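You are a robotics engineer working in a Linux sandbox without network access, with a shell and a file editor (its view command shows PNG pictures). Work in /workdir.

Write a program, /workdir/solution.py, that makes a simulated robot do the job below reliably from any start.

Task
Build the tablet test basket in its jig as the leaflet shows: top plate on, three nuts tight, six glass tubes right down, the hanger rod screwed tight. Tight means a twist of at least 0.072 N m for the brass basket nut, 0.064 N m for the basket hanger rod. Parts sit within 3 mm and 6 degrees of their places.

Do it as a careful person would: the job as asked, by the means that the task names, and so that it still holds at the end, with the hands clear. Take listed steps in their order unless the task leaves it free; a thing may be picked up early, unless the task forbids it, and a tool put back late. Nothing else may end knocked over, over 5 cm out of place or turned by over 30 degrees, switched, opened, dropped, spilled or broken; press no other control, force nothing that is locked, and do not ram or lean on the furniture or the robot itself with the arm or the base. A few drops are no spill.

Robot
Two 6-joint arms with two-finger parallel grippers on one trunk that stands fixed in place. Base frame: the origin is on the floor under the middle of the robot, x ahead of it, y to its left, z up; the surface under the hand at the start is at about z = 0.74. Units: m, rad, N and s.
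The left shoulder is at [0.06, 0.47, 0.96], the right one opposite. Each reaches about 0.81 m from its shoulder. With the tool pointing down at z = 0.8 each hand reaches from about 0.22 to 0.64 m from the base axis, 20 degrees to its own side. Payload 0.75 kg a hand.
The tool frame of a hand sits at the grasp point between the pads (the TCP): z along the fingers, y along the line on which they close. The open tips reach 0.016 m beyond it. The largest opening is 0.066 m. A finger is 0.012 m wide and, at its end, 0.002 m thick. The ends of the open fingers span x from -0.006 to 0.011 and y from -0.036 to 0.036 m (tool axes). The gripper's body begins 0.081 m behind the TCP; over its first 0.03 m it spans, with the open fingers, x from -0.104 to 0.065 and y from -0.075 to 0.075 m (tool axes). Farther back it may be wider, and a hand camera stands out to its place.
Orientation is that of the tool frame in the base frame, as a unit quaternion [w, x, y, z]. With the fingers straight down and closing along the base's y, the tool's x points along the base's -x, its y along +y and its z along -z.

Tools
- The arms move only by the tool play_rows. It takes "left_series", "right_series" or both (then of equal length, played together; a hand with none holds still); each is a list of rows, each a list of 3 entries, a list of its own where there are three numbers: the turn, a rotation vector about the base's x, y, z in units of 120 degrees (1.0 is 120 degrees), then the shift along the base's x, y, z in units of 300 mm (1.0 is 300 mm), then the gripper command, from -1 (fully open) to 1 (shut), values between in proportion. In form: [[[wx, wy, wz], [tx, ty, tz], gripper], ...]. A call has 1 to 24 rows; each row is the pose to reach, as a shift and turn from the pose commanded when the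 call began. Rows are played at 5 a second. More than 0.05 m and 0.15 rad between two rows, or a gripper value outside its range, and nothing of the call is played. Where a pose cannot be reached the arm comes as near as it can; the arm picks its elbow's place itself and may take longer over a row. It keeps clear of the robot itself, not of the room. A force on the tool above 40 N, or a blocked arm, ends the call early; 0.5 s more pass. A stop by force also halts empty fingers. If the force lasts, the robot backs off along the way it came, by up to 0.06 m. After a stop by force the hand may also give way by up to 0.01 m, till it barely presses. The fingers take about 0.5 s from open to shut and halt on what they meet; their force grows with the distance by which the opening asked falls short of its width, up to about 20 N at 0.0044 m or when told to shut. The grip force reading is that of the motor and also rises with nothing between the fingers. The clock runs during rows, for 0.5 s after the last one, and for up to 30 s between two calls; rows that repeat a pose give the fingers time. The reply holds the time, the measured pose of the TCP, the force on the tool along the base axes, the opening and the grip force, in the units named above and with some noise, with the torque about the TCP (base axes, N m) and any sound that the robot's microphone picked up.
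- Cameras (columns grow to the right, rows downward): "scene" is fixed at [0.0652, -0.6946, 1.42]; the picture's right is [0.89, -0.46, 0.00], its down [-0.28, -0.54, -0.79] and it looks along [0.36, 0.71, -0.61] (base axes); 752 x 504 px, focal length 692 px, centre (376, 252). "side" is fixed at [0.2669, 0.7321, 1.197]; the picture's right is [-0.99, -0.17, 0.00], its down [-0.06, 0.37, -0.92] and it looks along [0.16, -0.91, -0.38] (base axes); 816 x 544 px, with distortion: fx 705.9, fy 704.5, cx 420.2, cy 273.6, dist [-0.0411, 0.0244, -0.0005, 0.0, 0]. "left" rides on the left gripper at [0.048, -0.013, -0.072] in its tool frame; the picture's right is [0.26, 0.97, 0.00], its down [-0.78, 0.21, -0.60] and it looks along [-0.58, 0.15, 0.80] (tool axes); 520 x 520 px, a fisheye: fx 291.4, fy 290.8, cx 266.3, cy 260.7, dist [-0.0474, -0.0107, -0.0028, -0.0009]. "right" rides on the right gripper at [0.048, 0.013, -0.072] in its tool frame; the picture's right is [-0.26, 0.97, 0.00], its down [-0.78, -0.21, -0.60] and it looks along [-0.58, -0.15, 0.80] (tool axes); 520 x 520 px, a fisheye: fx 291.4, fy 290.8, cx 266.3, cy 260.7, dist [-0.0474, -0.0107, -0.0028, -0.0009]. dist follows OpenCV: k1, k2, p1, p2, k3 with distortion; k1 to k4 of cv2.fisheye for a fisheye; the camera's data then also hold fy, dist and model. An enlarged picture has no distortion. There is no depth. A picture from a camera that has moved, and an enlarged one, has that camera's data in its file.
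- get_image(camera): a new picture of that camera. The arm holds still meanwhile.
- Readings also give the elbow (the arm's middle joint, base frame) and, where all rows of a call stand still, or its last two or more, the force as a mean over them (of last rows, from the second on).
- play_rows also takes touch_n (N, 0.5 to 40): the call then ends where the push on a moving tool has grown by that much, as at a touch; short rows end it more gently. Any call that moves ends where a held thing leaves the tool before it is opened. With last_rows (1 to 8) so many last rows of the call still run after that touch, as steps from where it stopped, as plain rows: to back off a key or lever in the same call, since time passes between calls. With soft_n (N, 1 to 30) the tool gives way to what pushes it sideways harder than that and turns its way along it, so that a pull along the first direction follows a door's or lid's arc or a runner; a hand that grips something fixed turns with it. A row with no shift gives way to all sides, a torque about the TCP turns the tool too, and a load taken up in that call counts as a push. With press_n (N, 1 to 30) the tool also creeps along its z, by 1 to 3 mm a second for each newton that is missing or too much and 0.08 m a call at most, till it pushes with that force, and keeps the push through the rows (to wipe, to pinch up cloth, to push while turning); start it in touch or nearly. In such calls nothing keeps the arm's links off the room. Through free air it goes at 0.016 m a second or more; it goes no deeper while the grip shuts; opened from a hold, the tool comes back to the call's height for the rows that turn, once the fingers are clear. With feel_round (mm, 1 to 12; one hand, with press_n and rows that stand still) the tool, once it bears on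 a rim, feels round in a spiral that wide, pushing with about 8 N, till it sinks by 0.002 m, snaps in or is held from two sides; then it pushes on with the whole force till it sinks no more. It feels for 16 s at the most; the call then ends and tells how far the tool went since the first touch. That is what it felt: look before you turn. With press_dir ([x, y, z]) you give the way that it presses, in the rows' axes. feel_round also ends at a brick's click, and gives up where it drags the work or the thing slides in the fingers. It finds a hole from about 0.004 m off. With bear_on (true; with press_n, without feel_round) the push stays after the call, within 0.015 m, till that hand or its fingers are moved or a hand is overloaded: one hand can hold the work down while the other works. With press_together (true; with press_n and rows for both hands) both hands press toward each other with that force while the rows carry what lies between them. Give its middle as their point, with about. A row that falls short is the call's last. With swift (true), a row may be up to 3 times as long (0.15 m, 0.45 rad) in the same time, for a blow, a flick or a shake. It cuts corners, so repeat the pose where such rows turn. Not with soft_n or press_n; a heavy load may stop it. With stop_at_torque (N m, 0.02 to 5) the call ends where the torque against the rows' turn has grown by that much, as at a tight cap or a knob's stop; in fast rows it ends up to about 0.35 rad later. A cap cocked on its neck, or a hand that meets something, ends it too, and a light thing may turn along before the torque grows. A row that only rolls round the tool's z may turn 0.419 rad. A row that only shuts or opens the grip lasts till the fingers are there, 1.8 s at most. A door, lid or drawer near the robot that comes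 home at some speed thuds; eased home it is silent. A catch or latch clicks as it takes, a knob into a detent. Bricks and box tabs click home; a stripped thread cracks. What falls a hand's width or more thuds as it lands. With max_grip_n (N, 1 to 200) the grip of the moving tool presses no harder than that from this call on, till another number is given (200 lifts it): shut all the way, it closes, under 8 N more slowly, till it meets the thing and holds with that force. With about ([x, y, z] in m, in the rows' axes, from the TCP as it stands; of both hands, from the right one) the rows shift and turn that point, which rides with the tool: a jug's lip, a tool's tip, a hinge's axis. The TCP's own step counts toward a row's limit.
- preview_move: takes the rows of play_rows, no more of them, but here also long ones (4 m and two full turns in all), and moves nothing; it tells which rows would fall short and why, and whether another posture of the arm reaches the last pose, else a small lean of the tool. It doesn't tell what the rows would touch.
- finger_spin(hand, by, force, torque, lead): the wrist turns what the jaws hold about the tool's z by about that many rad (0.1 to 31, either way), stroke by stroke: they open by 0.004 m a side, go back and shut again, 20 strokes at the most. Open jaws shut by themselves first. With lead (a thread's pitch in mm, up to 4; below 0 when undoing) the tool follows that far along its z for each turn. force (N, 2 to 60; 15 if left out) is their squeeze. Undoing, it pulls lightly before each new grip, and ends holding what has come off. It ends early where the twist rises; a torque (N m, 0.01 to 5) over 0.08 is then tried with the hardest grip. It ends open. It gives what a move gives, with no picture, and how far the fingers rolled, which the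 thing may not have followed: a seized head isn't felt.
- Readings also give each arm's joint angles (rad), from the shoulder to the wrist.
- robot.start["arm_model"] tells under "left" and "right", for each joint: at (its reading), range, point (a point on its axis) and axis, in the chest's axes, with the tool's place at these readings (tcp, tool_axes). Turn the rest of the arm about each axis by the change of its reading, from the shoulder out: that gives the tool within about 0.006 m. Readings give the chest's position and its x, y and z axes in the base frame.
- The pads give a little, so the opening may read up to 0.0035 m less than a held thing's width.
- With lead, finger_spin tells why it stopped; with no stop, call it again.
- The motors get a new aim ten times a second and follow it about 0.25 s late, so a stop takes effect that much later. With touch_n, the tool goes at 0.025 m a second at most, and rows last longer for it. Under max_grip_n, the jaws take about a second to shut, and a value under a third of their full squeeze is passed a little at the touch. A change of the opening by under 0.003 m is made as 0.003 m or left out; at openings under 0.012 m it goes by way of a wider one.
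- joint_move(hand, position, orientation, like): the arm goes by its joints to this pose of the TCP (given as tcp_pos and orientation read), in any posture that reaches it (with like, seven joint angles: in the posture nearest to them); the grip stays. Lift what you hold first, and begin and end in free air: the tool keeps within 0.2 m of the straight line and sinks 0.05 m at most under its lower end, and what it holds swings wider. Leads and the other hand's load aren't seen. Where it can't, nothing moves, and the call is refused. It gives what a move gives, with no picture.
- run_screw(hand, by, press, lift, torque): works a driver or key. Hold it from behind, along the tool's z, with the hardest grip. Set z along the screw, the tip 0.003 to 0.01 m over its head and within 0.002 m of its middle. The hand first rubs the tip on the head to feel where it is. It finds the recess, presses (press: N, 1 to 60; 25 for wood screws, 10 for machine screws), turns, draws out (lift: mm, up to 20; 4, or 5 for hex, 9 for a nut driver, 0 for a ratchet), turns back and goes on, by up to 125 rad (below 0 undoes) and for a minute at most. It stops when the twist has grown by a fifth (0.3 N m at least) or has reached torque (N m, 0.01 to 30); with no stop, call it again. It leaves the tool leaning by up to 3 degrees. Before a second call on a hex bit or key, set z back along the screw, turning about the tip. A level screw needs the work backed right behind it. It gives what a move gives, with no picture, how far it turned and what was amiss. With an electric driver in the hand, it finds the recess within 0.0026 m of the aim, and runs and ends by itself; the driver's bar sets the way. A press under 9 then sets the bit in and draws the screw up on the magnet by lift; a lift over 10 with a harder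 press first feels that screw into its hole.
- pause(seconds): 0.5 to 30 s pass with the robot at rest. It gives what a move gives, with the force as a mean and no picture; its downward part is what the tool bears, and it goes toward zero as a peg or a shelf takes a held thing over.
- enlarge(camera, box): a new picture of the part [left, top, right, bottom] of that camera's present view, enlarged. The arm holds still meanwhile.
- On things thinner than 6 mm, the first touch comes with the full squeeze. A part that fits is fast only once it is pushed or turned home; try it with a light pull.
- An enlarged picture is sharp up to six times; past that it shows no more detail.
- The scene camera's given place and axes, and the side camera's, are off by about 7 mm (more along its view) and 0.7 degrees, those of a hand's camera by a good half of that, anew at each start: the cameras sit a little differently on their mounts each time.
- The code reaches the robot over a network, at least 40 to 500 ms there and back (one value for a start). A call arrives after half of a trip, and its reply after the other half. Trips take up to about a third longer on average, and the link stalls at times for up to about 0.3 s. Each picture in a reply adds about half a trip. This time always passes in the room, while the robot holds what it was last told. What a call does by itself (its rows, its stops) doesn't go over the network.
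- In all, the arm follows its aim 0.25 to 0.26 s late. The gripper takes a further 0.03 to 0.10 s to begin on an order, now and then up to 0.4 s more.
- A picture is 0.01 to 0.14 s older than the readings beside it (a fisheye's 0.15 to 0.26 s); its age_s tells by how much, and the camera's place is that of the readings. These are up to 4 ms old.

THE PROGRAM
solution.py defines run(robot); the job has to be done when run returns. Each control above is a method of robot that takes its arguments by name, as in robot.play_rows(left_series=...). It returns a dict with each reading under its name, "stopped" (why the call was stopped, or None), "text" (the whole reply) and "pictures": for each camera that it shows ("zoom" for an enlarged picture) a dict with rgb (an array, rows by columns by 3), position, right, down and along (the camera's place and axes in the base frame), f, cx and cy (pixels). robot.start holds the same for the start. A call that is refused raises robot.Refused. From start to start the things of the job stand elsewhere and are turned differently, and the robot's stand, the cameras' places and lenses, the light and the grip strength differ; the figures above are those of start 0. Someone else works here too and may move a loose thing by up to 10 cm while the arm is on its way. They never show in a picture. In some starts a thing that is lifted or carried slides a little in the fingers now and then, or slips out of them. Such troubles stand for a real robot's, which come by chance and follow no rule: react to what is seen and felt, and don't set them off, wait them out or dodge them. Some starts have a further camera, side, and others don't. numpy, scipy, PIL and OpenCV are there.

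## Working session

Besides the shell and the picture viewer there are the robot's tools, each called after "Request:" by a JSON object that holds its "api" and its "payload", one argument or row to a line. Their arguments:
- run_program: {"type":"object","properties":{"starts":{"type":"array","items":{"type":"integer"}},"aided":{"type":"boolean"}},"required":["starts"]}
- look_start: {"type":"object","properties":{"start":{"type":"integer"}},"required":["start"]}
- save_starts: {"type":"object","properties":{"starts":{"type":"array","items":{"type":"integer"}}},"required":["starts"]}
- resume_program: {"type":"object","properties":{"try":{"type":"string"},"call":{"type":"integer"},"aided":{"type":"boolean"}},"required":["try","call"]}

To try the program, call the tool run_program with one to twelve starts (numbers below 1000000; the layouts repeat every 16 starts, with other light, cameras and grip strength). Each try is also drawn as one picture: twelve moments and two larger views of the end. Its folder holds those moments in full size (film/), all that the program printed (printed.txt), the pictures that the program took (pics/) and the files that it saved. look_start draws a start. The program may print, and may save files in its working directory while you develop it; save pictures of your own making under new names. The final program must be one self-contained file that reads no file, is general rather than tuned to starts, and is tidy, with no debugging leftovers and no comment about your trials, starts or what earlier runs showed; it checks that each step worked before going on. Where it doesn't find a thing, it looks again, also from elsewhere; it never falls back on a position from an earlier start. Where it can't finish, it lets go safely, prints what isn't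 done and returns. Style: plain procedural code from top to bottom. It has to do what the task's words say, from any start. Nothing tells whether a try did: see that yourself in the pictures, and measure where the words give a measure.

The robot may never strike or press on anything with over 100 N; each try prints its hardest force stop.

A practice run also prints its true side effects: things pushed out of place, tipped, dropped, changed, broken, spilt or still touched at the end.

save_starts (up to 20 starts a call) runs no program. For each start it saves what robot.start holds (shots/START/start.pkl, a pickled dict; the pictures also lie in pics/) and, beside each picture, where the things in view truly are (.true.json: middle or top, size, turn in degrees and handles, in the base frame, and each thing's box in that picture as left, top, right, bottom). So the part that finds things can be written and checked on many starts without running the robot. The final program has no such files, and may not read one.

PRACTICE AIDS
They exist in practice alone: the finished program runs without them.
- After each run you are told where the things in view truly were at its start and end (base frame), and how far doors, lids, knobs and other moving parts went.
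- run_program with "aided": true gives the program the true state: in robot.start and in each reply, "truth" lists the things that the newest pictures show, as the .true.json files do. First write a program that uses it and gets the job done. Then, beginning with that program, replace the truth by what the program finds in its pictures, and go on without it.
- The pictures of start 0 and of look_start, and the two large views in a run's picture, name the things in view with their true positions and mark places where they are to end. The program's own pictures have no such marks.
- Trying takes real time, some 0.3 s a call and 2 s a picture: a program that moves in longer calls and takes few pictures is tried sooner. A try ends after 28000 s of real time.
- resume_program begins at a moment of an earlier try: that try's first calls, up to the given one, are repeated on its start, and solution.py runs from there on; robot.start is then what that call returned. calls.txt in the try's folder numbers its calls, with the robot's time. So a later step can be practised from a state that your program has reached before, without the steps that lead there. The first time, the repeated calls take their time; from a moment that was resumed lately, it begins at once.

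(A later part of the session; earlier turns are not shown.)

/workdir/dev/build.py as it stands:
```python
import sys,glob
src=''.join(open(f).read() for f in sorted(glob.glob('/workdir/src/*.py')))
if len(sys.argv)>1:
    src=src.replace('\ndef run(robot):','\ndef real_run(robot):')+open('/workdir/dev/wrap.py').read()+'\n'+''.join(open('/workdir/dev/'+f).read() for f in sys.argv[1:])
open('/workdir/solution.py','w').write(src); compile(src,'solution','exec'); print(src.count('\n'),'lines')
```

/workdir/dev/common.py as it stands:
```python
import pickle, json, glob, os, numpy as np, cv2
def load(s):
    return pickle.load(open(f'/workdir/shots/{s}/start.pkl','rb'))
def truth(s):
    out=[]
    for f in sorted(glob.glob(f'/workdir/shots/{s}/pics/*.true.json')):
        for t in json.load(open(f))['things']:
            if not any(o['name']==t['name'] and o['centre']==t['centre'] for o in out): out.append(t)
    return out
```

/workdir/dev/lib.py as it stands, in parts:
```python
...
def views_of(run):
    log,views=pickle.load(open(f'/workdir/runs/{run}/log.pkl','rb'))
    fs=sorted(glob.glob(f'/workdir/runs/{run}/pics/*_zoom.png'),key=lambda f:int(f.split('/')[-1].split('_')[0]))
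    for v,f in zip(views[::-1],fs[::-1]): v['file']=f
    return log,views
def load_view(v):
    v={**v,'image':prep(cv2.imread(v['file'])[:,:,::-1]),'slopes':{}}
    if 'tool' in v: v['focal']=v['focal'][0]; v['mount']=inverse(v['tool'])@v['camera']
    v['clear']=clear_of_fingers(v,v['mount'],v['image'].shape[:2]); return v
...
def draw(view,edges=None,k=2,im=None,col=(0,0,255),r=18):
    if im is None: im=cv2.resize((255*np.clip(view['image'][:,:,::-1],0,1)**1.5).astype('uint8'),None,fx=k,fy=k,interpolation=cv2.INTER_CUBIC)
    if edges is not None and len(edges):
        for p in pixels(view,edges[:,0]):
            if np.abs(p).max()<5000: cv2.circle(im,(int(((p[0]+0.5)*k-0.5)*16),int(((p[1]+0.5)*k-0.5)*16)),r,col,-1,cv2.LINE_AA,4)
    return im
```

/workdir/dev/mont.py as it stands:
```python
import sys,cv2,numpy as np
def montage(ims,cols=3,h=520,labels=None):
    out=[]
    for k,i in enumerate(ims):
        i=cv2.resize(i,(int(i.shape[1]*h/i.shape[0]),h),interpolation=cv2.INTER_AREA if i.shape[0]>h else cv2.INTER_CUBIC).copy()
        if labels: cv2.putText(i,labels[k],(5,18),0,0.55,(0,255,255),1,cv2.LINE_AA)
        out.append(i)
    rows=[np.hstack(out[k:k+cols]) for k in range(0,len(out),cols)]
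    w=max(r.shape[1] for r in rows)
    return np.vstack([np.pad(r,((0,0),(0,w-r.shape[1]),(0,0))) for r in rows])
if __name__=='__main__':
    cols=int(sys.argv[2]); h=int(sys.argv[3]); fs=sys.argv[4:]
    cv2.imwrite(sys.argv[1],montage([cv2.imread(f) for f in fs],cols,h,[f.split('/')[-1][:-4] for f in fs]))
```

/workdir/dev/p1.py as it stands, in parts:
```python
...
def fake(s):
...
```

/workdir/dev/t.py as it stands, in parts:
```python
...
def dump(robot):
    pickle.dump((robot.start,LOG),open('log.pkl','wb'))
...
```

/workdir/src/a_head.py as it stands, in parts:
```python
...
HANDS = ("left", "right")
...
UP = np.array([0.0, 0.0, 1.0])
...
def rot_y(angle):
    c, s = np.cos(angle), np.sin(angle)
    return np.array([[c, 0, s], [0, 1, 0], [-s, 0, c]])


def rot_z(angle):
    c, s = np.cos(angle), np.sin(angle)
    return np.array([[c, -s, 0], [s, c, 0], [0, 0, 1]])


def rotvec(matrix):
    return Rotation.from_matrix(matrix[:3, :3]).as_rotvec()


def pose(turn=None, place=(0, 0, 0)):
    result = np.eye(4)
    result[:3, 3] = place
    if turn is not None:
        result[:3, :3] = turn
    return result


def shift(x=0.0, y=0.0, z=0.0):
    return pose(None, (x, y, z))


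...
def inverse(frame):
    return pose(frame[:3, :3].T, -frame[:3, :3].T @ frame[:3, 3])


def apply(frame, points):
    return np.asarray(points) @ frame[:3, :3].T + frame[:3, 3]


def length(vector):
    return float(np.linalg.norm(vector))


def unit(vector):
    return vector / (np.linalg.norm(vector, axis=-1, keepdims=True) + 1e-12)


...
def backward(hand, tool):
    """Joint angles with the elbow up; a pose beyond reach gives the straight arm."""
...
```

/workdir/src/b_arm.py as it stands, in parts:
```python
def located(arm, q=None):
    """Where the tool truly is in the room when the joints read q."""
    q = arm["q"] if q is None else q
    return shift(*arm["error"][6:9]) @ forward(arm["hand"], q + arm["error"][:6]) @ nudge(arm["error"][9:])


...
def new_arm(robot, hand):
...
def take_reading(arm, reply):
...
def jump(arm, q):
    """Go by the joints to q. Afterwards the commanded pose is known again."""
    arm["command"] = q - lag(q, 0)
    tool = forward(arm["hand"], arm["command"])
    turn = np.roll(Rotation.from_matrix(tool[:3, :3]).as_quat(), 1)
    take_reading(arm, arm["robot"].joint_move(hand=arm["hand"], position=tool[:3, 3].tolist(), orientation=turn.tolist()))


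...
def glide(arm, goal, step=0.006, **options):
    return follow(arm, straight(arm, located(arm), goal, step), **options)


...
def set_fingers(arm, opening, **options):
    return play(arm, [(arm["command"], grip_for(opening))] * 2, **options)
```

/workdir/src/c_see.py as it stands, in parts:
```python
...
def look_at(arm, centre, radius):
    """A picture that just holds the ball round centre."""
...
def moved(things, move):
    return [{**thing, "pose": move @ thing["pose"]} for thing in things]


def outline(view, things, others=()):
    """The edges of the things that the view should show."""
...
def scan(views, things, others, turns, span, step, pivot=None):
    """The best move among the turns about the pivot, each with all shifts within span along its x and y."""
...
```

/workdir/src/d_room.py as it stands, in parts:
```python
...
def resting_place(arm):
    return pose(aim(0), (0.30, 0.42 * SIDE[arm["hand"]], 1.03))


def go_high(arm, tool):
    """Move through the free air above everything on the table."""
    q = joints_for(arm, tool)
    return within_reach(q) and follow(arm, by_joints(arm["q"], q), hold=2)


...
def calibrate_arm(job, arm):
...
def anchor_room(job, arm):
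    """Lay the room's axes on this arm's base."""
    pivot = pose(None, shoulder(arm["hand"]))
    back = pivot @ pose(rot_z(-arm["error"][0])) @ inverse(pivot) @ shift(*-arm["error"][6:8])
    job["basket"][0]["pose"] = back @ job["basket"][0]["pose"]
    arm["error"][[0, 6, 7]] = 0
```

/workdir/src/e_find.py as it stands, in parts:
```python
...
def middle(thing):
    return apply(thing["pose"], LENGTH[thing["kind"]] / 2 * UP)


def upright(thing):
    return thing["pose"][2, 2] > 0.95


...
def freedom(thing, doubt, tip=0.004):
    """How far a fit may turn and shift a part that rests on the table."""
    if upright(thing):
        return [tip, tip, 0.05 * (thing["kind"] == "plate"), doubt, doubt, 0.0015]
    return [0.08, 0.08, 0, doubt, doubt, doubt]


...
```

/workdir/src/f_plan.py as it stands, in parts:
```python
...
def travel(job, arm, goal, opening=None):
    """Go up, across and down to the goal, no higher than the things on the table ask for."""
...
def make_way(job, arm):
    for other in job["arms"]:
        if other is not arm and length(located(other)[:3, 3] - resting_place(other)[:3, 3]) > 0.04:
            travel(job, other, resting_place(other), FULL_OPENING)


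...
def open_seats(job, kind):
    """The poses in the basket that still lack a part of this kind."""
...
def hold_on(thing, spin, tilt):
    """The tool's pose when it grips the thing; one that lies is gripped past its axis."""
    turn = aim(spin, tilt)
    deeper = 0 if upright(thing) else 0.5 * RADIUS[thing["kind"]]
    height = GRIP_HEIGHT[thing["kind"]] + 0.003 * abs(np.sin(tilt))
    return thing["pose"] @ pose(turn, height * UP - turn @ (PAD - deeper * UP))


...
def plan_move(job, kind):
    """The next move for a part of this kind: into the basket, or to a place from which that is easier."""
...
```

```bash
cd /workdir; cat > src/g_hand.py <<'EOF'


# ---------------------------------------------------------------- taking a part

SQUEEZE = {"plate": 200, "nut": 200, "tube": 200, "rod": 200}


def bystanders(job, thing=None):
    return job["basket"] + [other for other in job["loose"] if other is not thing]


def ball_round(thing):
    return middle(thing), np.hypot(RADIUS[thing["kind"]], LENGTH[thing["kind"]] / 2) + 0.012


def find_again(job, arm, thing):
    """The thing's pose as the hovering hand sees it, or None if it is no longer there."""
    views, others, best = [look_at(arm, *ball_round(thing))], bystanders(job, thing), (CONVINCING[thing["kind"]], None)
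    for turn in (0, np.pi / 3) if thing["kind"] == "plate" else (0,):
        guess = {**thing, "pose": thing["pose"] @ pose(rot_z(turn))}
        guess = moved([guess], scan(views, [guess], others, [np.eye(4)], 0.007, 0.001))[0]
        move, share = match(views, [guess], others, freedom(guess, 0.002), 0.0015)
        if share > best[0]:
            best = (share, move @ guess["pose"])
    return best[1]


def in_hand(arm):
    return moved([arm["held"]], located(arm))[0]


def tool_for(arm, place):
    """The tool's pose that brings the held part to this place."""
    return place @ inverse(arm["held"]["pose"])


def still_held(arm):
    return -0.0045 < arm["width"] - GRIP_WIDTH[arm["held"]["kind"]] < 0.003


def measure_held(job, arm, view):
    """Find how the part sits in the fingers, also after it has slid or swung between them."""
    thing, tool = in_hand(arm), located(arm)
    kind, axis = thing["kind"], thing["pose"][:3, 2]
    across = unit(np.cross(tool[:3, 1], axis))
    pivot = pose(np.stack([across, np.cross(axis, across), axis], 1), apply(thing["pose"], GRIP_HEIGHT[kind] * UP))
    spread = [0.01, 0.04, 0.03 * (kind == "plate"), 0.002, 0.0007, 0.001]
    slides = [shift(z=z) @ pose(rot_y(angle)) for z in (0, -0.003, -0.006) for angle in np.radians(np.arange(-15, 16, 3))]
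    fits = []
    for first in (np.eye(4), scan([view], [thing], job["basket"], slides, 0.002, 0.001, pivot)):
        move, share = match([view], moved([thing], first), job["basket"], spread, 0.002, first @ pivot)
        fits.append((share - 0.05 * len(fits), move @ first))
    share, move = max(fits, key=lambda result: result[0])
    if share > CONVINCING[kind]:
        arm["held"]["pose"] = inverse(tool) @ move @ thing["pose"]
    return share > CONVINCING[kind]


def fetch(job, plan):
    """Pick the planned part up. Returns "held", "replan" if it lies a little otherwise, or "lost"."""
    arm, thing = plan["arm"], plan["thing"]
    end_up = inverse(thing["pose"]) @ plan["version"]["pose"]
    opening = GRIP_WIDTH[thing["kind"]] + 0.012
    make_way(job, arm)
    planned = hold_on(plan["version"], plan["take"], plan["tilt"])
    if not travel(job, arm, shift(z=HOVER) @ planned, opening):
        return "lost"
    seen = find_again(job, arm, thing)
    if seen is None:
        return "lost"
    thing["pose"] = seen
    part = {**thing, "pose": seen @ end_up}
    tool = hold_on(part, plan["take"], plan["tilt"])
    if length(tool[:3, 3] - planned[:3, 3]) > 0.005 or length(rotvec(tool @ inverse(planned))) > 0.15:
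        return "replan"
    glide(arm, shift(z=0.6 * HOVER) @ tool, hold=0)
    if not glide(arm, tool) or not settle(arm, tool, PAD, 0.0015, 0.0015):
        return "lost"
    to_part = inverse(located(arm)) @ part["pose"]
    set_fingers(arm, 0, max_grip_n=SQUEEZE[thing["kind"]])
    arm["held"] = {"kind": thing["kind"], "pose": shift(y=-apply(to_part, GRIP_HEIGHT[thing["kind"]] * UP)[1]) @ to_part}
    if not still_held(arm):
        return "lost"
    job["loose"] = [other for other in job["loose"] if other is not thing]
    if glide(arm, shift(z=HOVER) @ tool) and still_held(arm) and measure_held(job, arm, look_at(arm, *ball_round(in_hand(arm)))):
        return "held"
    return "lost"


def miss(arm, tool, point):
    return apply(located(arm), point) - apply(tool, point)


def settle(arm, tool, point, sideways, upward=0.002):
    """Aim again until this point of the tool is where the pose has it."""
    for attempt in range(6):
        off = miss(arm, tool, point)
        if length(off[:2]) < sideways * (1 + 0.2 * attempt) and abs(off[2]) < upward * (1 + 0.2 * attempt):
            return True
        glide(arm, tool, hold=0)
    return False


# ---------------------------------------------------------------- setting a part down

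def sight_seat(job, arm, seat):
    """Take basket and held part in one picture. Returns the seat's pose as this hand sees it, or None."""
    kind = arm["held"]["kind"]
    view = look_at(arm, job["basket"][0]["pose"][:3, 3] + 0.05 * UP, 0.085)
    close = look_at(arm, *ball_round(in_hand(arm))) if kind == "nut" else view
    if not measure_held(job, arm, close):
        return None
    move, share = match([view, close][:1 + (kind == "nut")], job["basket"], [in_hand(arm)], [0.006] * 3 + [0.002] * 3, 0.003, seat)
    return move @ seat if share > 0.3 else None


def lower(arm, seat, height, step=0.004):
    """Bring the held part down to this height over its seat. Returns how far it stayed above that."""
    glide(arm, tool_for(arm, seat @ shift(z=height)), step)
    return (inverse(seat) @ in_hand(arm)["pose"])[2, 3] - height


def let_go(arm, spare=0.005):
    kind, arm["held"] = arm["held"]["kind"], None
    set_fingers(arm, GRIP_WIDTH[kind] + spare)
    glide(arm, shift(z=0.02) @ located(arm), 0.004, hold=0)
EOF
cat > dev/wrap.py <<'EOF'


# ================= development wrapper =================
import pickle, time, os, traceback
np.set_printoptions(precision=2, suppress=True, linewidth=200)
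DEV = {"n": 0, "log": [], "views": [], "time": 0, "verbose": False, "last": None}
def brief(r):
    return " / ".join(l for l in r["text"].split("\n") if l.strip() and not l.startswith(("left_", "right_", "chest", "time")))[:500]
class Proxy:
    def __init__(self, robot):
        self._r = robot; self.start = robot.start; self.Refused = robot.Refused; DEV["last"] = robot.start
    def __getattr__(self, name):
        f = getattr(self._r, name)
        def call(**kw):
            try:
                r = f(**kw)
            except self.Refused as e:
                say("  ! REFUSED", name, e); raise
            DEV["n"] += 1; DEV["time"] = r.get("time", DEV["time"])
            if "left_tcp_pos" in r: DEV["last"] = r
            if r.get("truth"): DEV["truth"] = r["truth"]
            small = {k: v for k, v in r.items() if k != "pictures"}
            DEV["log"].append((DEV["n"], name, {k: v for k, v in kw.items() if not k.endswith("series")}, small))
            t = r.get("text", "").lower()
            if r.get("stopped") or "out of reach" in t or name == "finger_spin" or "feel_round" in kw or "sound" in t or "heard" in t:
                say("  !", name, r.get("stopped"), "|", brief(r))
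            return r
        return call
def say(*a):
    with open("dev.txt", "a") as f: print("[%d %.0fs cpu%.0f]" % (DEV["n"], DEV["time"], time.process_time()), *a, file=f)
_snap = snap
def snap(arm, box):
    v = _snap(arm, box); v["n"] = DEV["n"]
    DEV["views"].append({**{k: x for k, x in v.items() if k not in ("image", "slopes", "clear")}, "mount": arm["mount"], "hand": arm["hand"], "tag": DEV.get("tag"),
                         "held": arm["held"] and dict(arm["held"]), "tool": located(arm), "things": [dict(t) for t in DEV["job"]["basket"] + DEV["job"]["loose"]] if "job" in DEV else []})
    return v
def six(T, at=None):
    p = T[:3, 3] if at is None else apply(T, at) - at
    return np.r_[p * 1e3, np.degrees(rotvec(T))]
_add_fix = add_fix
def add_fix(job, arm, view, seen):
    say(arm["hand"], "fix", len(arm["fixes"]), six(inverse(job["basket"][0]["pose"]) @ seen))
    _add_fix(job, arm, view, seen)
_follow = follow
def follow(arm, path, *a, **k):
    ok = _follow(arm, path, *a, **k)
    DEV["log"].append((DEV["n"], "follow", arm["hand"], (path[-1], arm["q"].copy(), arm["command"].copy(), arm["way"].copy(), len(path), arm["held"] is not None)))
    return ok
_match = match
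def match(views, things, others, spread, reach, pivot=None):
    move, share = _match(views, things, others, spread, reach, pivot)
    if DEV["verbose"]:
        p = things[0]["pose"] if pivot is None else pivot
        say("    match", things[0]["kind"], len(things), "share %.2f" % share, six(move, p[:3, 3]))
    if len(views) <= 2: DEV["log"].append((DEV["n"], "match", [v.get("n") for v in views], (moved(things, move), [dict(o) for o in others], share)))
    return move, share
_survey = survey
def survey(job):
    v, DEV["verbose"] = DEV["verbose"], False
    ok = _survey(job); DEV["verbose"] = v
    say("survey", ok, " ".join("%s(%.0f,%.0f%s)" % (t["kind"], *(middle(t)[:2] * 1e3), "" if upright(t) else ",lying") for t in job["loose"]))
    return ok
def strip(job):
    return {**job, "arms": [{**a, "robot": None} for a in job["arms"]]}
def save(job, name="", extra=None):
    pickle.dump((DEV["n"], strip(job), extra), open("job_%d.pkl" % DEV["n"], "wb")); say("SAVED", name)
def restore(robot, run, n):
    DEV["n"], job, extra = pickle.load(open("/workdir/runs/%s/job_%d.pkl" % (run, n), "rb"))
    for a in job["arms"]:
        a["robot"] = robot
        if a["hand"] + "_tcp_pos" in robot.start:
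            old = a["q"]; take_reading(a, robot.start); say("restored", a["hand"], (a["q"] - old) * 1e3)
    DEV["job"] = job
    return job, extra
def status(arm, tag="", frame=None):
    T = located(arm) if not arm["held"] else in_hand(arm)["pose"]
    say(tag, arm["hand"], six(T if frame is None else inverse(frame) @ T), "w %.1f" % (arm["width"] * 1e3), "g", DEV["last"][arm["hand"] + "_grasp_force"], "F", arm["force"], "M", arm["torque"])
def tell_truth(*names):
    say("   truth", [(t["name"].split()[-1], t["centre"], t["yaw"], t["tilt"], {k: v for k, v in t.items() if k not in ("name", "centre", "yaw", "tilt", "size", "box", "foot_top_z")}) for t in DEV.get("truth", []) if any(n in t["name"] for n in names)])
def run(robot):
    try:
        main(Proxy(robot))
    except Exception:
        say(traceback.format_exc()); print(traceback.format_exc())
    say("END")
    pickle.dump((DEV["log"], DEV["views"]), open("log.pkl", "wb"))
EOF
cat > dev/m1.py <<'EOF'
def begin(robot):
    job = {"arms": [new_arm(robot, hand) for hand in HANDS], "basket": [], "loose": [], "surveys": 0,
           "free": np.zeros(MAP_SIZE[::-1], np.float32)}
    DEV["job"] = job
    for arm in job["arms"]:
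        jump(arm, backward(arm["hand"], resting_place(arm)))
    for arm in job["arms"]:
        ok = calibrate_arm(job, arm)
        if arm is job["arms"][0]:
            anchor_room(job, arm)
        say("calibrated", ok, six(job["basket"][0]["pose"]))
        if arm is job["arms"][0]:
            go_high(arm, resting_place(arm))
    survey(job)
    save(job, "survey")
    return job
def tell_plan(p):
    say("PLAN", p["thing"]["kind"], p["arm"]["hand"], "final" if p["final"] else "relay", "tilt %.0f cost %.1f" % (np.degrees(p["tilt"]), p["cost"]), "from", middle(p["thing"]) * 1e3, "to", p["goal"][:3, 3] * 1e3, p.get("early"))
def get(job, kind):
    for _ in range(4):
        plan = plan_move(job, kind); tell_plan(plan)
        r = fetch(job, plan); say("fetch", r)
        if r == "held":
            say("held", six(plan["arm"]["held"]["pose"])); return plan
        if r == "lost": return None
def main(robot):
    job = begin(robot)
    DEV["verbose"] = True
    plan = get(job, "plate"); arm = plan["arm"]
    if not plan["final"]: return
    seat = plan["goal"]
    travel(job, arm, tool_for(arm, seat @ shift(z=LEAD_IN["plate"] + 0.01)))
    seat = sight_seat(job, arm, seat)
    say("seat", six(inverse(plan["goal"]) @ seat)); tell_truth("plate", "frame")
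    lower(arm, seat, LEAD_IN["plate"] + 0.003); status(arm, "over", seat)
    settle(arm, tool_for(arm, seat @ shift(z=LEAD_IN["plate"] + 0.003)), arm["held"]["pose"][:3, 3], 0.0006); status(arm, "settled", seat)
    for h in (0.006, 0):
        say(lower(arm, seat, h)); status(arm, "down", seat)
    look_at(arm, seat[:3, 3], 0.07); tell_truth("plate", "frame")
    let_go(arm)
    look_at(arm, seat[:3, 3], 0.07); tell_truth("plate", "frame")
    job["basket"].append({"kind": "plate", "pose": plan["goal"]})
    follow(arm, [arm["q"]])
    save(job, "plate")
    plan = get(job, "nut"); arm = plan["arm"]
    if not plan["final"]: return
    seat = plan["goal"]
    travel(job, arm, tool_for(arm, seat @ shift(z=LEAD_IN["nut"] + 0.01)))
    seat = sight_seat(job, arm, seat)
    say("seat", six(inverse(plan["goal"]) @ seat)); tell_truth("nut")
    lower(arm, seat, LEAD_IN["nut"] + 0.004); status(arm, "over", seat)
    save(job, "nut", (job["arms"].index(arm), seat, plan["goal"]))
EOF
cd dev; sed -i "s/    if 'tool' in v: v\['focal'\].*//" lib.py; python3 build.py m1.py; python3 - <<'EOF'
exec(open('p1.py').read().split("if __name__")[0])
for s in range(16):
    job=fake(s); p=plan_move(job,'plate'); print(s,p['final'],p['arm']['hand'],round(np.degrees(p['tilt'])),end=' | ')
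    job['basket'].append({'kind':'plate','pose':open_seats(job,'plate')[0]}); job['loose']=[x for x in job['loose'] if x['kind']!='plate']
    p=plan_move(job,'nut'); print(p['final'],p['arm']['hand'],round(np.degrees(p['tilt'])))
EOF
```

```text
1373 lines
0 True right 20 | True left 28
1 True left 0 | True left 0
2 True left 0 | True left 0
3 True left 0 | True left 10
4 True left 0 | True left 10
5 True left 0 | True left 0
6 True left 0 | True left 0
7 True right 20 | True left 28
8 True left 0 | True left 0
9 True left 20 | True left 20
10 True left 0 | True left 0
11 True left 0 | True left 0
12 True left 10 | True left 10
13 True right 20 | True left 28
14 True left 10 | True left 10
15 True left 0 | True left 10
```

Request:
{"api": "run_program", "payload": {
  "starts": [5,1,0],
  "aided": true
}}

```text
start 5: the program ran to its end; ended at 155 s after 133 calls; force stops 0; side effects: db nut0 is still touched; picture: runs/013_start5/film.png
truly, at the start (base frame, m): basket top plate middle [0.293, 0.216, 0.752], turned 9.0 degrees; glass basket tube middle [0.277, -0.105, 0.787], turned -83.0 degrees; glass basket tube middle [0.283, -0.157, 0.787], turned -83.0 degrees; glass basket tube middle [0.289, -0.209, 0.787], turned -83.0 degrees; glass basket tube middle [0.484, 0.064, 0.779], turned -36.0 degrees; glass basket tube middle [0.471, -0.144, 0.779], turned 156.0 degrees; glass basket tube middle [0.348, -0.202, 0.787], turned -83.0 degrees; brass basket nut middle [0.452, 0.419, 0.746], turned -151.0 degrees; brass basket nut middle [0.388, 0.3, 0.746], turned 9.0 degrees; brass basket nut middle [0.284, 0.11, 0.746], turned 99.0 degrees; basket hanger rod middle [0.461, 0.193, 0.79], turned 88.0 degrees; basket frame middle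 [0.392, 0.08, 0.788], turned -90.0 degrees; tube draining board middle [0.313, -0.154, 0.751], turned -83.0 degrees; basket leaflet middle [0.633, -0.024, 0.873], turned -88.0 degrees; hanger stand middle [0.461, 0.193, 0.753], turned -92.0 degrees; red hose plug middle [0.318, 0.555, 0.747], turned -180.0 degrees
truly, at the end (base frame, m): basket top plate middle [0.391, 0.081, 0.83], turned 30.0 degrees; glass basket tube middle [0.277, -0.105, 0.787], turned -83.0 degrees; glass basket tube middle [0.283, -0.157, 0.787], turned -83.0 degrees; glass basket tube middle [0.289, -0.209, 0.787], turned -83.0 degrees; glass basket tube middle [0.484, 0.064, 0.779], turned -36.0 degrees; glass basket tube middle [0.471, -0.144, 0.779], turned 156.0 degrees; glass basket tube middle [0.348, -0.202, 0.787], turned -83.0 degrees; brass basket nut middle [0.432, 0.081, 0.838], turned 177.0 degrees; brass basket nut middle [0.388, 0.3, 0.746], turned 9.0 degrees; brass basket nut middle [0.284, 0.11, 0.746], turned 99.0 degrees; basket hanger rod middle [0.461, 0.193, 0.79], turned 88.0 degrees; basket frame middle [0.392, 0.08, 0.788], turned -90.0 degrees; hanger stand middle [0.461, 0.193, 0.753], turned -92.0 degrees; basket leaflet middle [0.633, -0.024, 0.873], turned -88.0 degrees; tube draining board middle [0.313, -0.154, 0.751], turned -83.0 degrees

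start 1: the program ran to its end; ended at 158 s after 123 calls; force stops 0; side effects: none; picture: runs/013_start1/film.png
truly, at the start (base frame, m): basket top plate middle [0.34, 0.335, 0.752], turned -119.0 degrees; glass basket tube middle [0.389, 0.038, 0.761], turned 162.0 degrees; glass basket tube middle [0.379, -0.08, 0.787], turned -104.0 degrees; glass basket tube middle [0.288, -0.067, 0.779], turned 163.0 degrees; glass basket tube middle [0.345, 0.108, 0.779], turned -164.0 degrees; glass basket tube middle [0.421, -0.081, 0.787], turned -32.0 degrees; glass basket tube middle [0.425, -0.145, 0.787], turned -104.0 degrees; brass basket nut middle [0.369, 0.505, 0.746], turned 93.0 degrees; brass basket nut middle [0.43, 0.333, 0.746], turned 9.0 degrees; brass basket nut middle [0.448, 0.298, 0.746], turned 77.0 degrees; basket hanger rod middle [0.571, 0.336, 0.79], turned 124.0 degrees; tube draining board middle [0.408, -0.087, 0.751], turned -104.0 degrees; basket frame middle [0.442, 0.13, 0.788], turned -90.0 degrees; basket leaflet middle [0.698, 0.03, 0.873], turned -97.0 degrees; hanger stand middle [0.571, 0.336, 0.753], turned -56.0 degrees; red hose plug middle [0.368, 0.605, 0.747], turned 180.0 degrees
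truly, at the end (base frame, m): basket top plate middle [0.441, 0.131, 0.83], turned -90.0 degrees; glass basket tube middle [0.389, 0.038, 0.761], turned 162.0 degrees; glass basket tube middle [0.379, -0.08, 0.787], turned -104.0 degrees; glass basket tube middle [0.288, -0.067, 0.779], turned 163.0 degrees; glass basket tube middle [0.345, 0.108, 0.779], turned -164.0 degrees; glass basket tube middle [0.421, -0.081, 0.787], turned -32.0 degrees; glass basket tube middle [0.425, -0.145, 0.787], turned -104.0 degrees; brass basket nut middle [0.369, 0.505, 0.746], turned 93.0 degrees; brass basket nut middle [0.43, 0.333, 0.746], turned 9.0 degrees; brass basket nut middle [0.448, 0.298, 0.746], turned 77.0 degrees; basket hanger rod middle [0.571, 0.336, 0.79], turned 124.0 degrees; hanger stand middle [0.571, 0.336, 0.753], turned -56.0 degrees; basket frame middle [0.442, 0.13, 0.788], turned -90.0 degrees; red hose plug middle [0.368, 0.605, 0.747], turned 180.0 degrees; blue hose plug middle [0.33, 0.623, 0.747], turned 180.0 degrees; yellow hose plug middle [0.254, 0.601, 0.747], turned 180.0 degrees
Traceback (most recent call last):
  File "solution.py", line 1316, in run
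    main(Proxy(robot))
    ~~~~^^^^^^^^^^^^^^
  File "solution.py", line 1366, in main
    plan = get(job, "nut"); arm = plan["arm"]
                                  ~~~~^^^^^^^
TypeError: 'NoneType' object is not subscriptable

start 0: the program ran to its end; ended at 130 s after 103 calls; force stops 0; side effects: none; picture: runs/013_start0/film.png
truly, at the start (base frame, m): basket top plate middle [0.372, 0.099, 0.752], turned -99.0 degrees; glass basket tube middle [0.297, -0.075, 0.779], turned -32.0 degrees; glass basket tube middle [0.328, -0.172, 0.779], turned 83.0 degrees; glass basket tube middle [0.548, -0.341, 0.779], turned 119.0 degrees; glass basket tube middle [0.419, -0.103, 0.779], turned -3.0 degrees; glass basket tube middle [0.565, -0.235, 0.752], turned -91.0 degrees; glass basket tube middle [0.482, -0.277, 0.787], turned -90.0 degrees; brass basket nut middle [0.605, 0.151, 0.746], turned 25.0 degrees; brass basket nut middle [0.59, 0.212, 0.746], turned 140.0 degrees; brass basket nut middle [0.586, 0.076, 0.746], turned 34.0 degrees; basket hanger rod middle [0.544, 0.142, 0.79], turned 98.0 degrees; tube draining board middle [0.452, -0.225, 0.751], turned -90.0 degrees; basket frame middle [0.492, -0.02, 0.788], turned -90.0 degrees; hanger stand middle [0.544, 0.142, 0.753], turned -82.0 degrees
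truly, at the end (base frame, m): basket top plate middle [0.326, 0.162, 0.752], turned -101.0 degrees; glass basket tube middle [0.297, -0.075, 0.779], turned -32.0 degrees; glass basket tube middle [0.328, -0.172, 0.779], turned 83.0 degrees; glass basket tube middle [0.548, -0.341, 0.779], turned 119.0 degrees; glass basket tube middle [0.419, -0.103, 0.779], turned -3.0 degrees; glass basket tube middle [0.565, -0.235, 0.752], turned -91.0 degrees; glass basket tube middle [0.482, -0.277, 0.787], turned -90.0 degrees; brass basket nut middle [0.605, 0.151, 0.746], turned 25.0 degrees; brass basket nut middle [0.59, 0.212, 0.746], turned 140.0 degrees; brass basket nut middle [0.586, 0.076, 0.746], turned 34.0 degrees; basket hanger rod middle [0.544, 0.142, 0.79], turned 98.0 degrees; basket frame middle [0.492, -0.02, 0.788], turned -90.0 degrees; hanger stand middle [0.544, 0.142, 0.753], turned -82.0 degrees; yellow hose plug middle [0.304, 0.451, 0.747], turned 180.0 degrees; white hose plug middle [0.342, 0.477, 0.747], turned 180.0 degrees; blue hose plug middle [0.38, 0.473, 0.747], turned 180.0 degrees
Traceback (most recent call last):
  File "solution.py", line 1316, in run
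    main(Proxy(robot))
    ~~~~^^^^^^^^^^^^^^
  File "solution.py", line 1350, in main
    plan = get(job, "plate"); arm = plan["arm"]
                                    ~~~~^^^^^^^
TypeError: 'NoneType' object is not subscriptable
```

```bash
cd /workdir/runs; for s in 5 1 0; do echo == $s; grep -v " fix " 013_start$s/dev.txt | cut -c1-330; done
```

```text
== 5
[23 29s cpu3] calibrated True [408.15  77.65 756.     0.     0.    -0.07]
[45 58s cpu5] calibrated True [408.15  77.65 756.     0.     0.    -0.07]
[100 106s cpu12] survey True nut(469,415) nut(300,107) nut(403,297) rod(478,190) tube(487,-146) tube(499,61) plate(309,213) tube(299,-159) tube(305,-211) tube(365,-204) tube(293,-108)
[100 106s cpu12] SAVED survey
[100 106s cpu12] PLAN plate left final tilt 0 cost 0.0 from [308.58 213.46 751.78] to [408.15  77.65 818.  ] 0
[102 116s cpu12]     match plate 1 share 0.73 [ 0.49 -0.31 -0.73 -0.02  0.    1.38]
[102 116s cpu12]     match plate 1 share 0.65 [ 0.49 -0.31 -0.73 -0.02  0.01  1.38]
[108 122s cpu12]     match plate 1 share 0.72 [-0.18  0.42  0.31 -0.73 -0.24  0.36]
[108 122s cpu13]     match plate 1 share 0.63 [-0.16  0.35  0.06 -2.52 -1.31  0.38]
[108 122s cpu13] fetch held
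[108 122s cpu13] held [   4.89   -0.     26.71 -177.19  -30.69   -0.97]
[110 127s cpu13]     match plate 1 share 0.55 [ 0.03 -0.01 -0.33  0.5   0.5  -0.03]
[110 127s cpu13]     match plate 1 share 0.55 [ 0.03 -0.01 -0.33  0.5   0.5  -0.03]
[110 127s cpu13]     match jig 1 share 0.59 [ 0.34 -0.48 -0.68  0.11  0.18 -0.14]
[110 127s cpu13] seat [-0.59 -0.06 -0.68  0.1  -0.19 -0.14]
[110 127s cpu13]    truth [('plate', [0.391, 0.081, 0.849], 30.0, 1, {}), ('frame', [0.392, 0.08, 0.788], -90.0, 0, {})]
[111 128s cpu13] over left [ 0.6   0.79 14.59  0.18 -0.26 -0.  ] w 12.5 g 32.7 F [ 5.8 -5.5 -1.5] M [0.14 0.09 0.01]
[114 130s cpu13] settled left [ 0.34  0.37 15.01 -0.05 -0.15  0.1 ] w 12.5 g 32.9 F [ 5.9 -5.4 -1.4] M [ 0.11  0.09 -0.03]
[115 132s cpu13] -0.0008971807619377829
[115 132s cpu13] down left [ 1.18  0.28  5.1  -0.05 -0.15  0.12] w 12.5 g 33.5 F [ 0.3 -1.2  1.6] M [0.11 0.02 0.02]
[116 133s cpu13] 0.00031802967838745477
[116 133s cpu13] down left [ 1.42  0.17  0.32 -0.12 -0.06  0.17] w 12.5 g 33.1 F [ 1.4 -0.3  4.2] M [-0.07  0.18 -0.04]
[117 133s cpu13]    truth [('plate', [0.391, 0.081, 0.83], 30.0, 0, {}), ('frame', [0.392, 0.08, 0.788], -90.0, 0, {})]
[120 136s cpu13]    truth [('plate', [0.391, 0.081, 0.83], 30.0, 0, {}), ('frame', [0.392, 0.08, 0.788], -90.0, 0, {})]
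[121 137s cpu13] SAVED plate
[121 137s cpu14] PLAN nut left final tilt 0 cost 1.3 from [468.5  415.48 746.92] to [449.15  77.6  824.5 ] 0
[124 143s cpu14]     match nut 1 share 0.37 [-0.18 -0.28  0.11  0.01 -0.01  0.  ]
[129 149s cpu14]     match nut 1 share 0.54 [ 0.47 -0.2   0.43 -0.09 -0.85 -0.  ]
[129 149s cpu14]     match nut 1 share 0.54 [-0.54 -0.06  0.51  0.37  1.74  0.  ]
[129 149s cpu14] fetch held
[129 149s cpu14] held [  2.53  -0.11  19.98  15.73 178.45  -0.02]
[132 153s cpu14]     match nut 1 share 0.51 [-0.13  0.04  0.19 -0.1  -0.04  0.  ]
[132 153s cpu14]     match nut 1 share 0.51 [-0.13  0.04  0.19 -0.1  -0.04  0.  ]
[132 153s cpu14]     match jig 2 share 0.57 [-0.17  0.1  -0.02 -0.2  -0.3   0.01]
[132 153s cpu14] seat [-0.2  -0.03 -0.02  0.04 -0.36  0.01]
[132 153s cpu14]    truth [('nut', [0.432, 0.081, 0.845], 177.0, 1, {}), ('nut', [0.388, 0.3, 0.746], 9.0, 0, {}), ('nut', [0.284, 0.11, 0.746], 99.0, 0, {})]
[133 154s cpu14] over left [-1.42 -0.7   8.38 -0.05  0.34 -0.16] w 14.1 g 32.7 F [ 0.7 -2.2  1.1] M [ 0.07  0.13 -0.01]
[133 154s cpu14] SAVED nut
[133 154s cpu14] END
== 1
[23 31s cpu3] calibrated True [451.99 139.78 756.     0.     0.     1.15]
[45 62s cpu5] calibrated True [451.99 139.78 756.     0.     0.     1.15]
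[100 110s cpu24] survey True nut(371,514) nut(455,308) rod(577,349) nut(436,342) plate(347,343) tube(356,116) tube(393,-71) tube(303,-60) tube(436,-72) tube(441,-135) tube(400,47,lying)
[100 110s cpu24] SAVED survey
[100 110s cpu25] PLAN plate left final tilt 0 cost 0.1 from [346.58 343.26 752.45] to [451.99 139.78 818.  ] 0
[102 131s cpu25]     match plate 1 share 0.74 [ 0.74 -0.13 -1.01 -0.01 -0.03 -0.07]
[102 131s cpu25]     match plate 1 share 0.72 [ 0.73 -0.12 -1.01 -0.01 -0.02 -0.08]
[108 138s cpu25]     match plate 1 share 0.78 [-0.07  0.13  0.17 -0.22 -0.32 -0.13]
[108 138s cpu25]     match plate 1 share 0.78 [-0.07  0.13  0.17 -0.22 -0.32 -0.13]
[108 138s cpu25] fetch held
[108 138s cpu25] held [  4.88   0.03  25.88 169.06  61.53   0.55]
[110 143s cpu25]     match plate 1 share 0.73 [-0.01  0.01  0.09  0.04 -0.19 -0.05]
[110 143s cpu25]     match plate 1 share 0.73 [-0.01  0.01  0.09  0.04 -0.19 -0.05]
[110 143s cpu25]     match jig 1 share 0.64 [-0.04  0.12 -0.42  0.04  0.08  0.03]
[110 143s cpu25] seat [ 0.13 -0.03 -0.42  0.05 -0.07  0.03]
[110 143s cpu25]    truth [('plate', [0.44, 0.131, 0.851], -90.0, 1, {}), ('frame', [0.442, 0.13, 0.788], -90.0, 0, {})]
[111 144s cpu25] over left [ 1.01  1.13 14.05  0.04 -0.15  0.02] w 12.6 g 21.1 F [ 1.6 -0.2  1.5] M [0.08 0.07 0.01]
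[113 146s cpu25] settled left [-0.26 -0.09 14.15  0.03 -0.16 -0.08] w 12.6 g 20.7 F [-0.5  0.2 -3.4] M [0.   0.04 0.01]
[114 147s cpu25] -0.0015634150564314223
[114 147s cpu25] down left [ 1.18  0.33  4.44  0.24 -0.47  0.08] w 12.6 g 20.4 F [ 0.6 -0.5  0.9] M [0.04 0.12 0.01]
[115 148s cpu25] 3.0501108278513378e-05
[115 148s cpu25] down left [ 0.99  0.27  0.03  0.16 -0.22  0.03] w 12.6 g 21.3 F [ 2.6 -0.9 14.1] M [ 0.18  0.21 -0.02]
[116 148s cpu25]    truth [('plate', [0.441, 0.131, 0.83], -90.0, 0, {}), ('frame', [0.442, 0.13, 0.788], -90.0, 0, {})]
[119 152s cpu25]    truth [('plate', [0.441, 0.131, 0.83], -90.0, 0, {}), ('frame', [0.442, 0.13, 0.788], -90.0, 0, {})]
[120 153s cpu25] SAVED plate
[120 153s cpu27] PLAN nut left final tilt 0 cost 1.3 from [435.69 342.39 747.48] to [432.21 103.87 824.5 ] 0
[123 158s cpu27]     match nut 1 share 0.23 [ 0.52 -0.07 -0.07 -0.01 -0.01 -0.  ]
[123 158s cpu27] fetch lost
[123 158s cpu27] Traceback (most recent call last):
  File "solution.py", line 1316, in run
    main(Proxy(robot))
    ~~~~^^^^^^^^^^^^^^
  File "solution.py", line 1366, in main
    plan = get(job, "nut"); arm = plan["arm"]
                                  ~~~~^^^^^^^
TypeError: 'NoneType' object is not subscriptable

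[123 158s cpu27] END
== 0
[23 29s cpu3] calibrated True [492.04 -15.88 756.     0.     0.     0.53]
[45 58s cpu5] calibrated True [492.04 -15.88 756.     0.     0.     0.53]
[100 104s cpu25] survey True nut(586,81) nut(588,218) rod(543,147) plate(372,103) tube(297,-72) tube(420,-98) tube(547,-337) nut(604,157) tube(329,-169) tube(484,-273) tube(567,-230,lying)
[100 104s cpu25] SAVED survey
[100 104s cpu25] PLAN plate right final tilt 20 cost 1.0 from [371.53 102.84 751.42] to [492.04 -15.88 818.  ] 0
[103 130s cpu25]     match plate 1 share 0.05 [-0.05  0.61  0.11  0.    0.    0.09]
[103 130s cpu25]     match plate 1 share 0.05 [-0.12  0.6   0.15  0.    0.   -0.03]
[103 130s cpu25] fetch lost
[103 130s cpu25] Traceback (most recent call last):
  File "solution.py", line 1316, in run
    main(Proxy(robot))
    ~~~~^^^^^^^^^^^^^^
  File "solution.py", line 1350, in main
    plan = get(job, "plate"); arm = plan["arm"]
                                    ~~~~^^^^^^^
TypeError: 'NoneType' object is not subscriptable

[103 130s cpu25] END
```

```bash
cd /workdir/dev; cat mont.py; cat > ov.py <<'EOF'
exec(open('lib.py').read())
# usage: ov.py out run:n[:raw] ...   draws view n with the matches made on it
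ims=[]
for a in sys.argv[2:]:
    run,n,*raw=a.split(':'); log,views=views_of(run); n=int(n)
    v=load_view([v for v in views if v['n']==n][0]); im=draw(v,k=1.5)
    ms=[l[3] for l in log if l[1]=='match' and n in l[2]]
    if not raw:
        for kind in {m[0][0]['kind'] for m in ms}:
            m=max([m for m in ms if m[0][0]['kind']==kind],key=lambda m:m[2])
            draw(v,outline(v,m[0],m[1]),1.5,im,(0,0,255) if kind!='jig' else (255,0,0),20)
    cv2.putText(im,a,(5,20),0,0.6,(0,255,255),2); ims.append(cv2.resize(im,(720,720)))
while len(ims)%min(3,len(ims)): ims.append(0*ims[0])
c=min(3,len(ims))
cv2.imwrite(sys.argv[1],np.vstack([np.hstack(ims[i:i+c]) for i in range(0,len(ims),c)]))
EOF
python3 ov.py a.png 013_start1:123 013_start5:124 013_start5:129 013_start5:132 013_start5:131 013_start5:110
```

```text
import sys,cv2,numpy as np
def montage(ims,cols=3,h=520,labels=None):
    out=[]
    for k,i in enumerate(ims):
        i=cv2.resize(i,(int(i.shape[1]*h/i.shape[0]),h),interpolation=cv2.INTER_AREA if i.shape[0]>h else cv2.INTER_CUBIC).copy()
        if labels: cv2.putText(i,labels[k],(5,18),0,0.55,(0,255,255),1,cv2.LINE_AA)
        out.append(i)
    rows=[np.hstack(out[k:k+cols]) for k in range(0,len(out),cols)]
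    w=max(r.shape[1] for r in rows)
    return np.vstack([np.pad(r,((0,0),(0,w-r.shape[1]),(0,0))) for r in rows])
if __name__=='__main__':
    cols=int(sys.argv[2]); h=int(sys.argv[3]); fs=sys.argv[4:]
    cv2.imwrite(sys.argv[1],montage([cv2.imread(f) for f in fs],cols,h,[f.split('/')[-1][:-4] for f in fs]))
```

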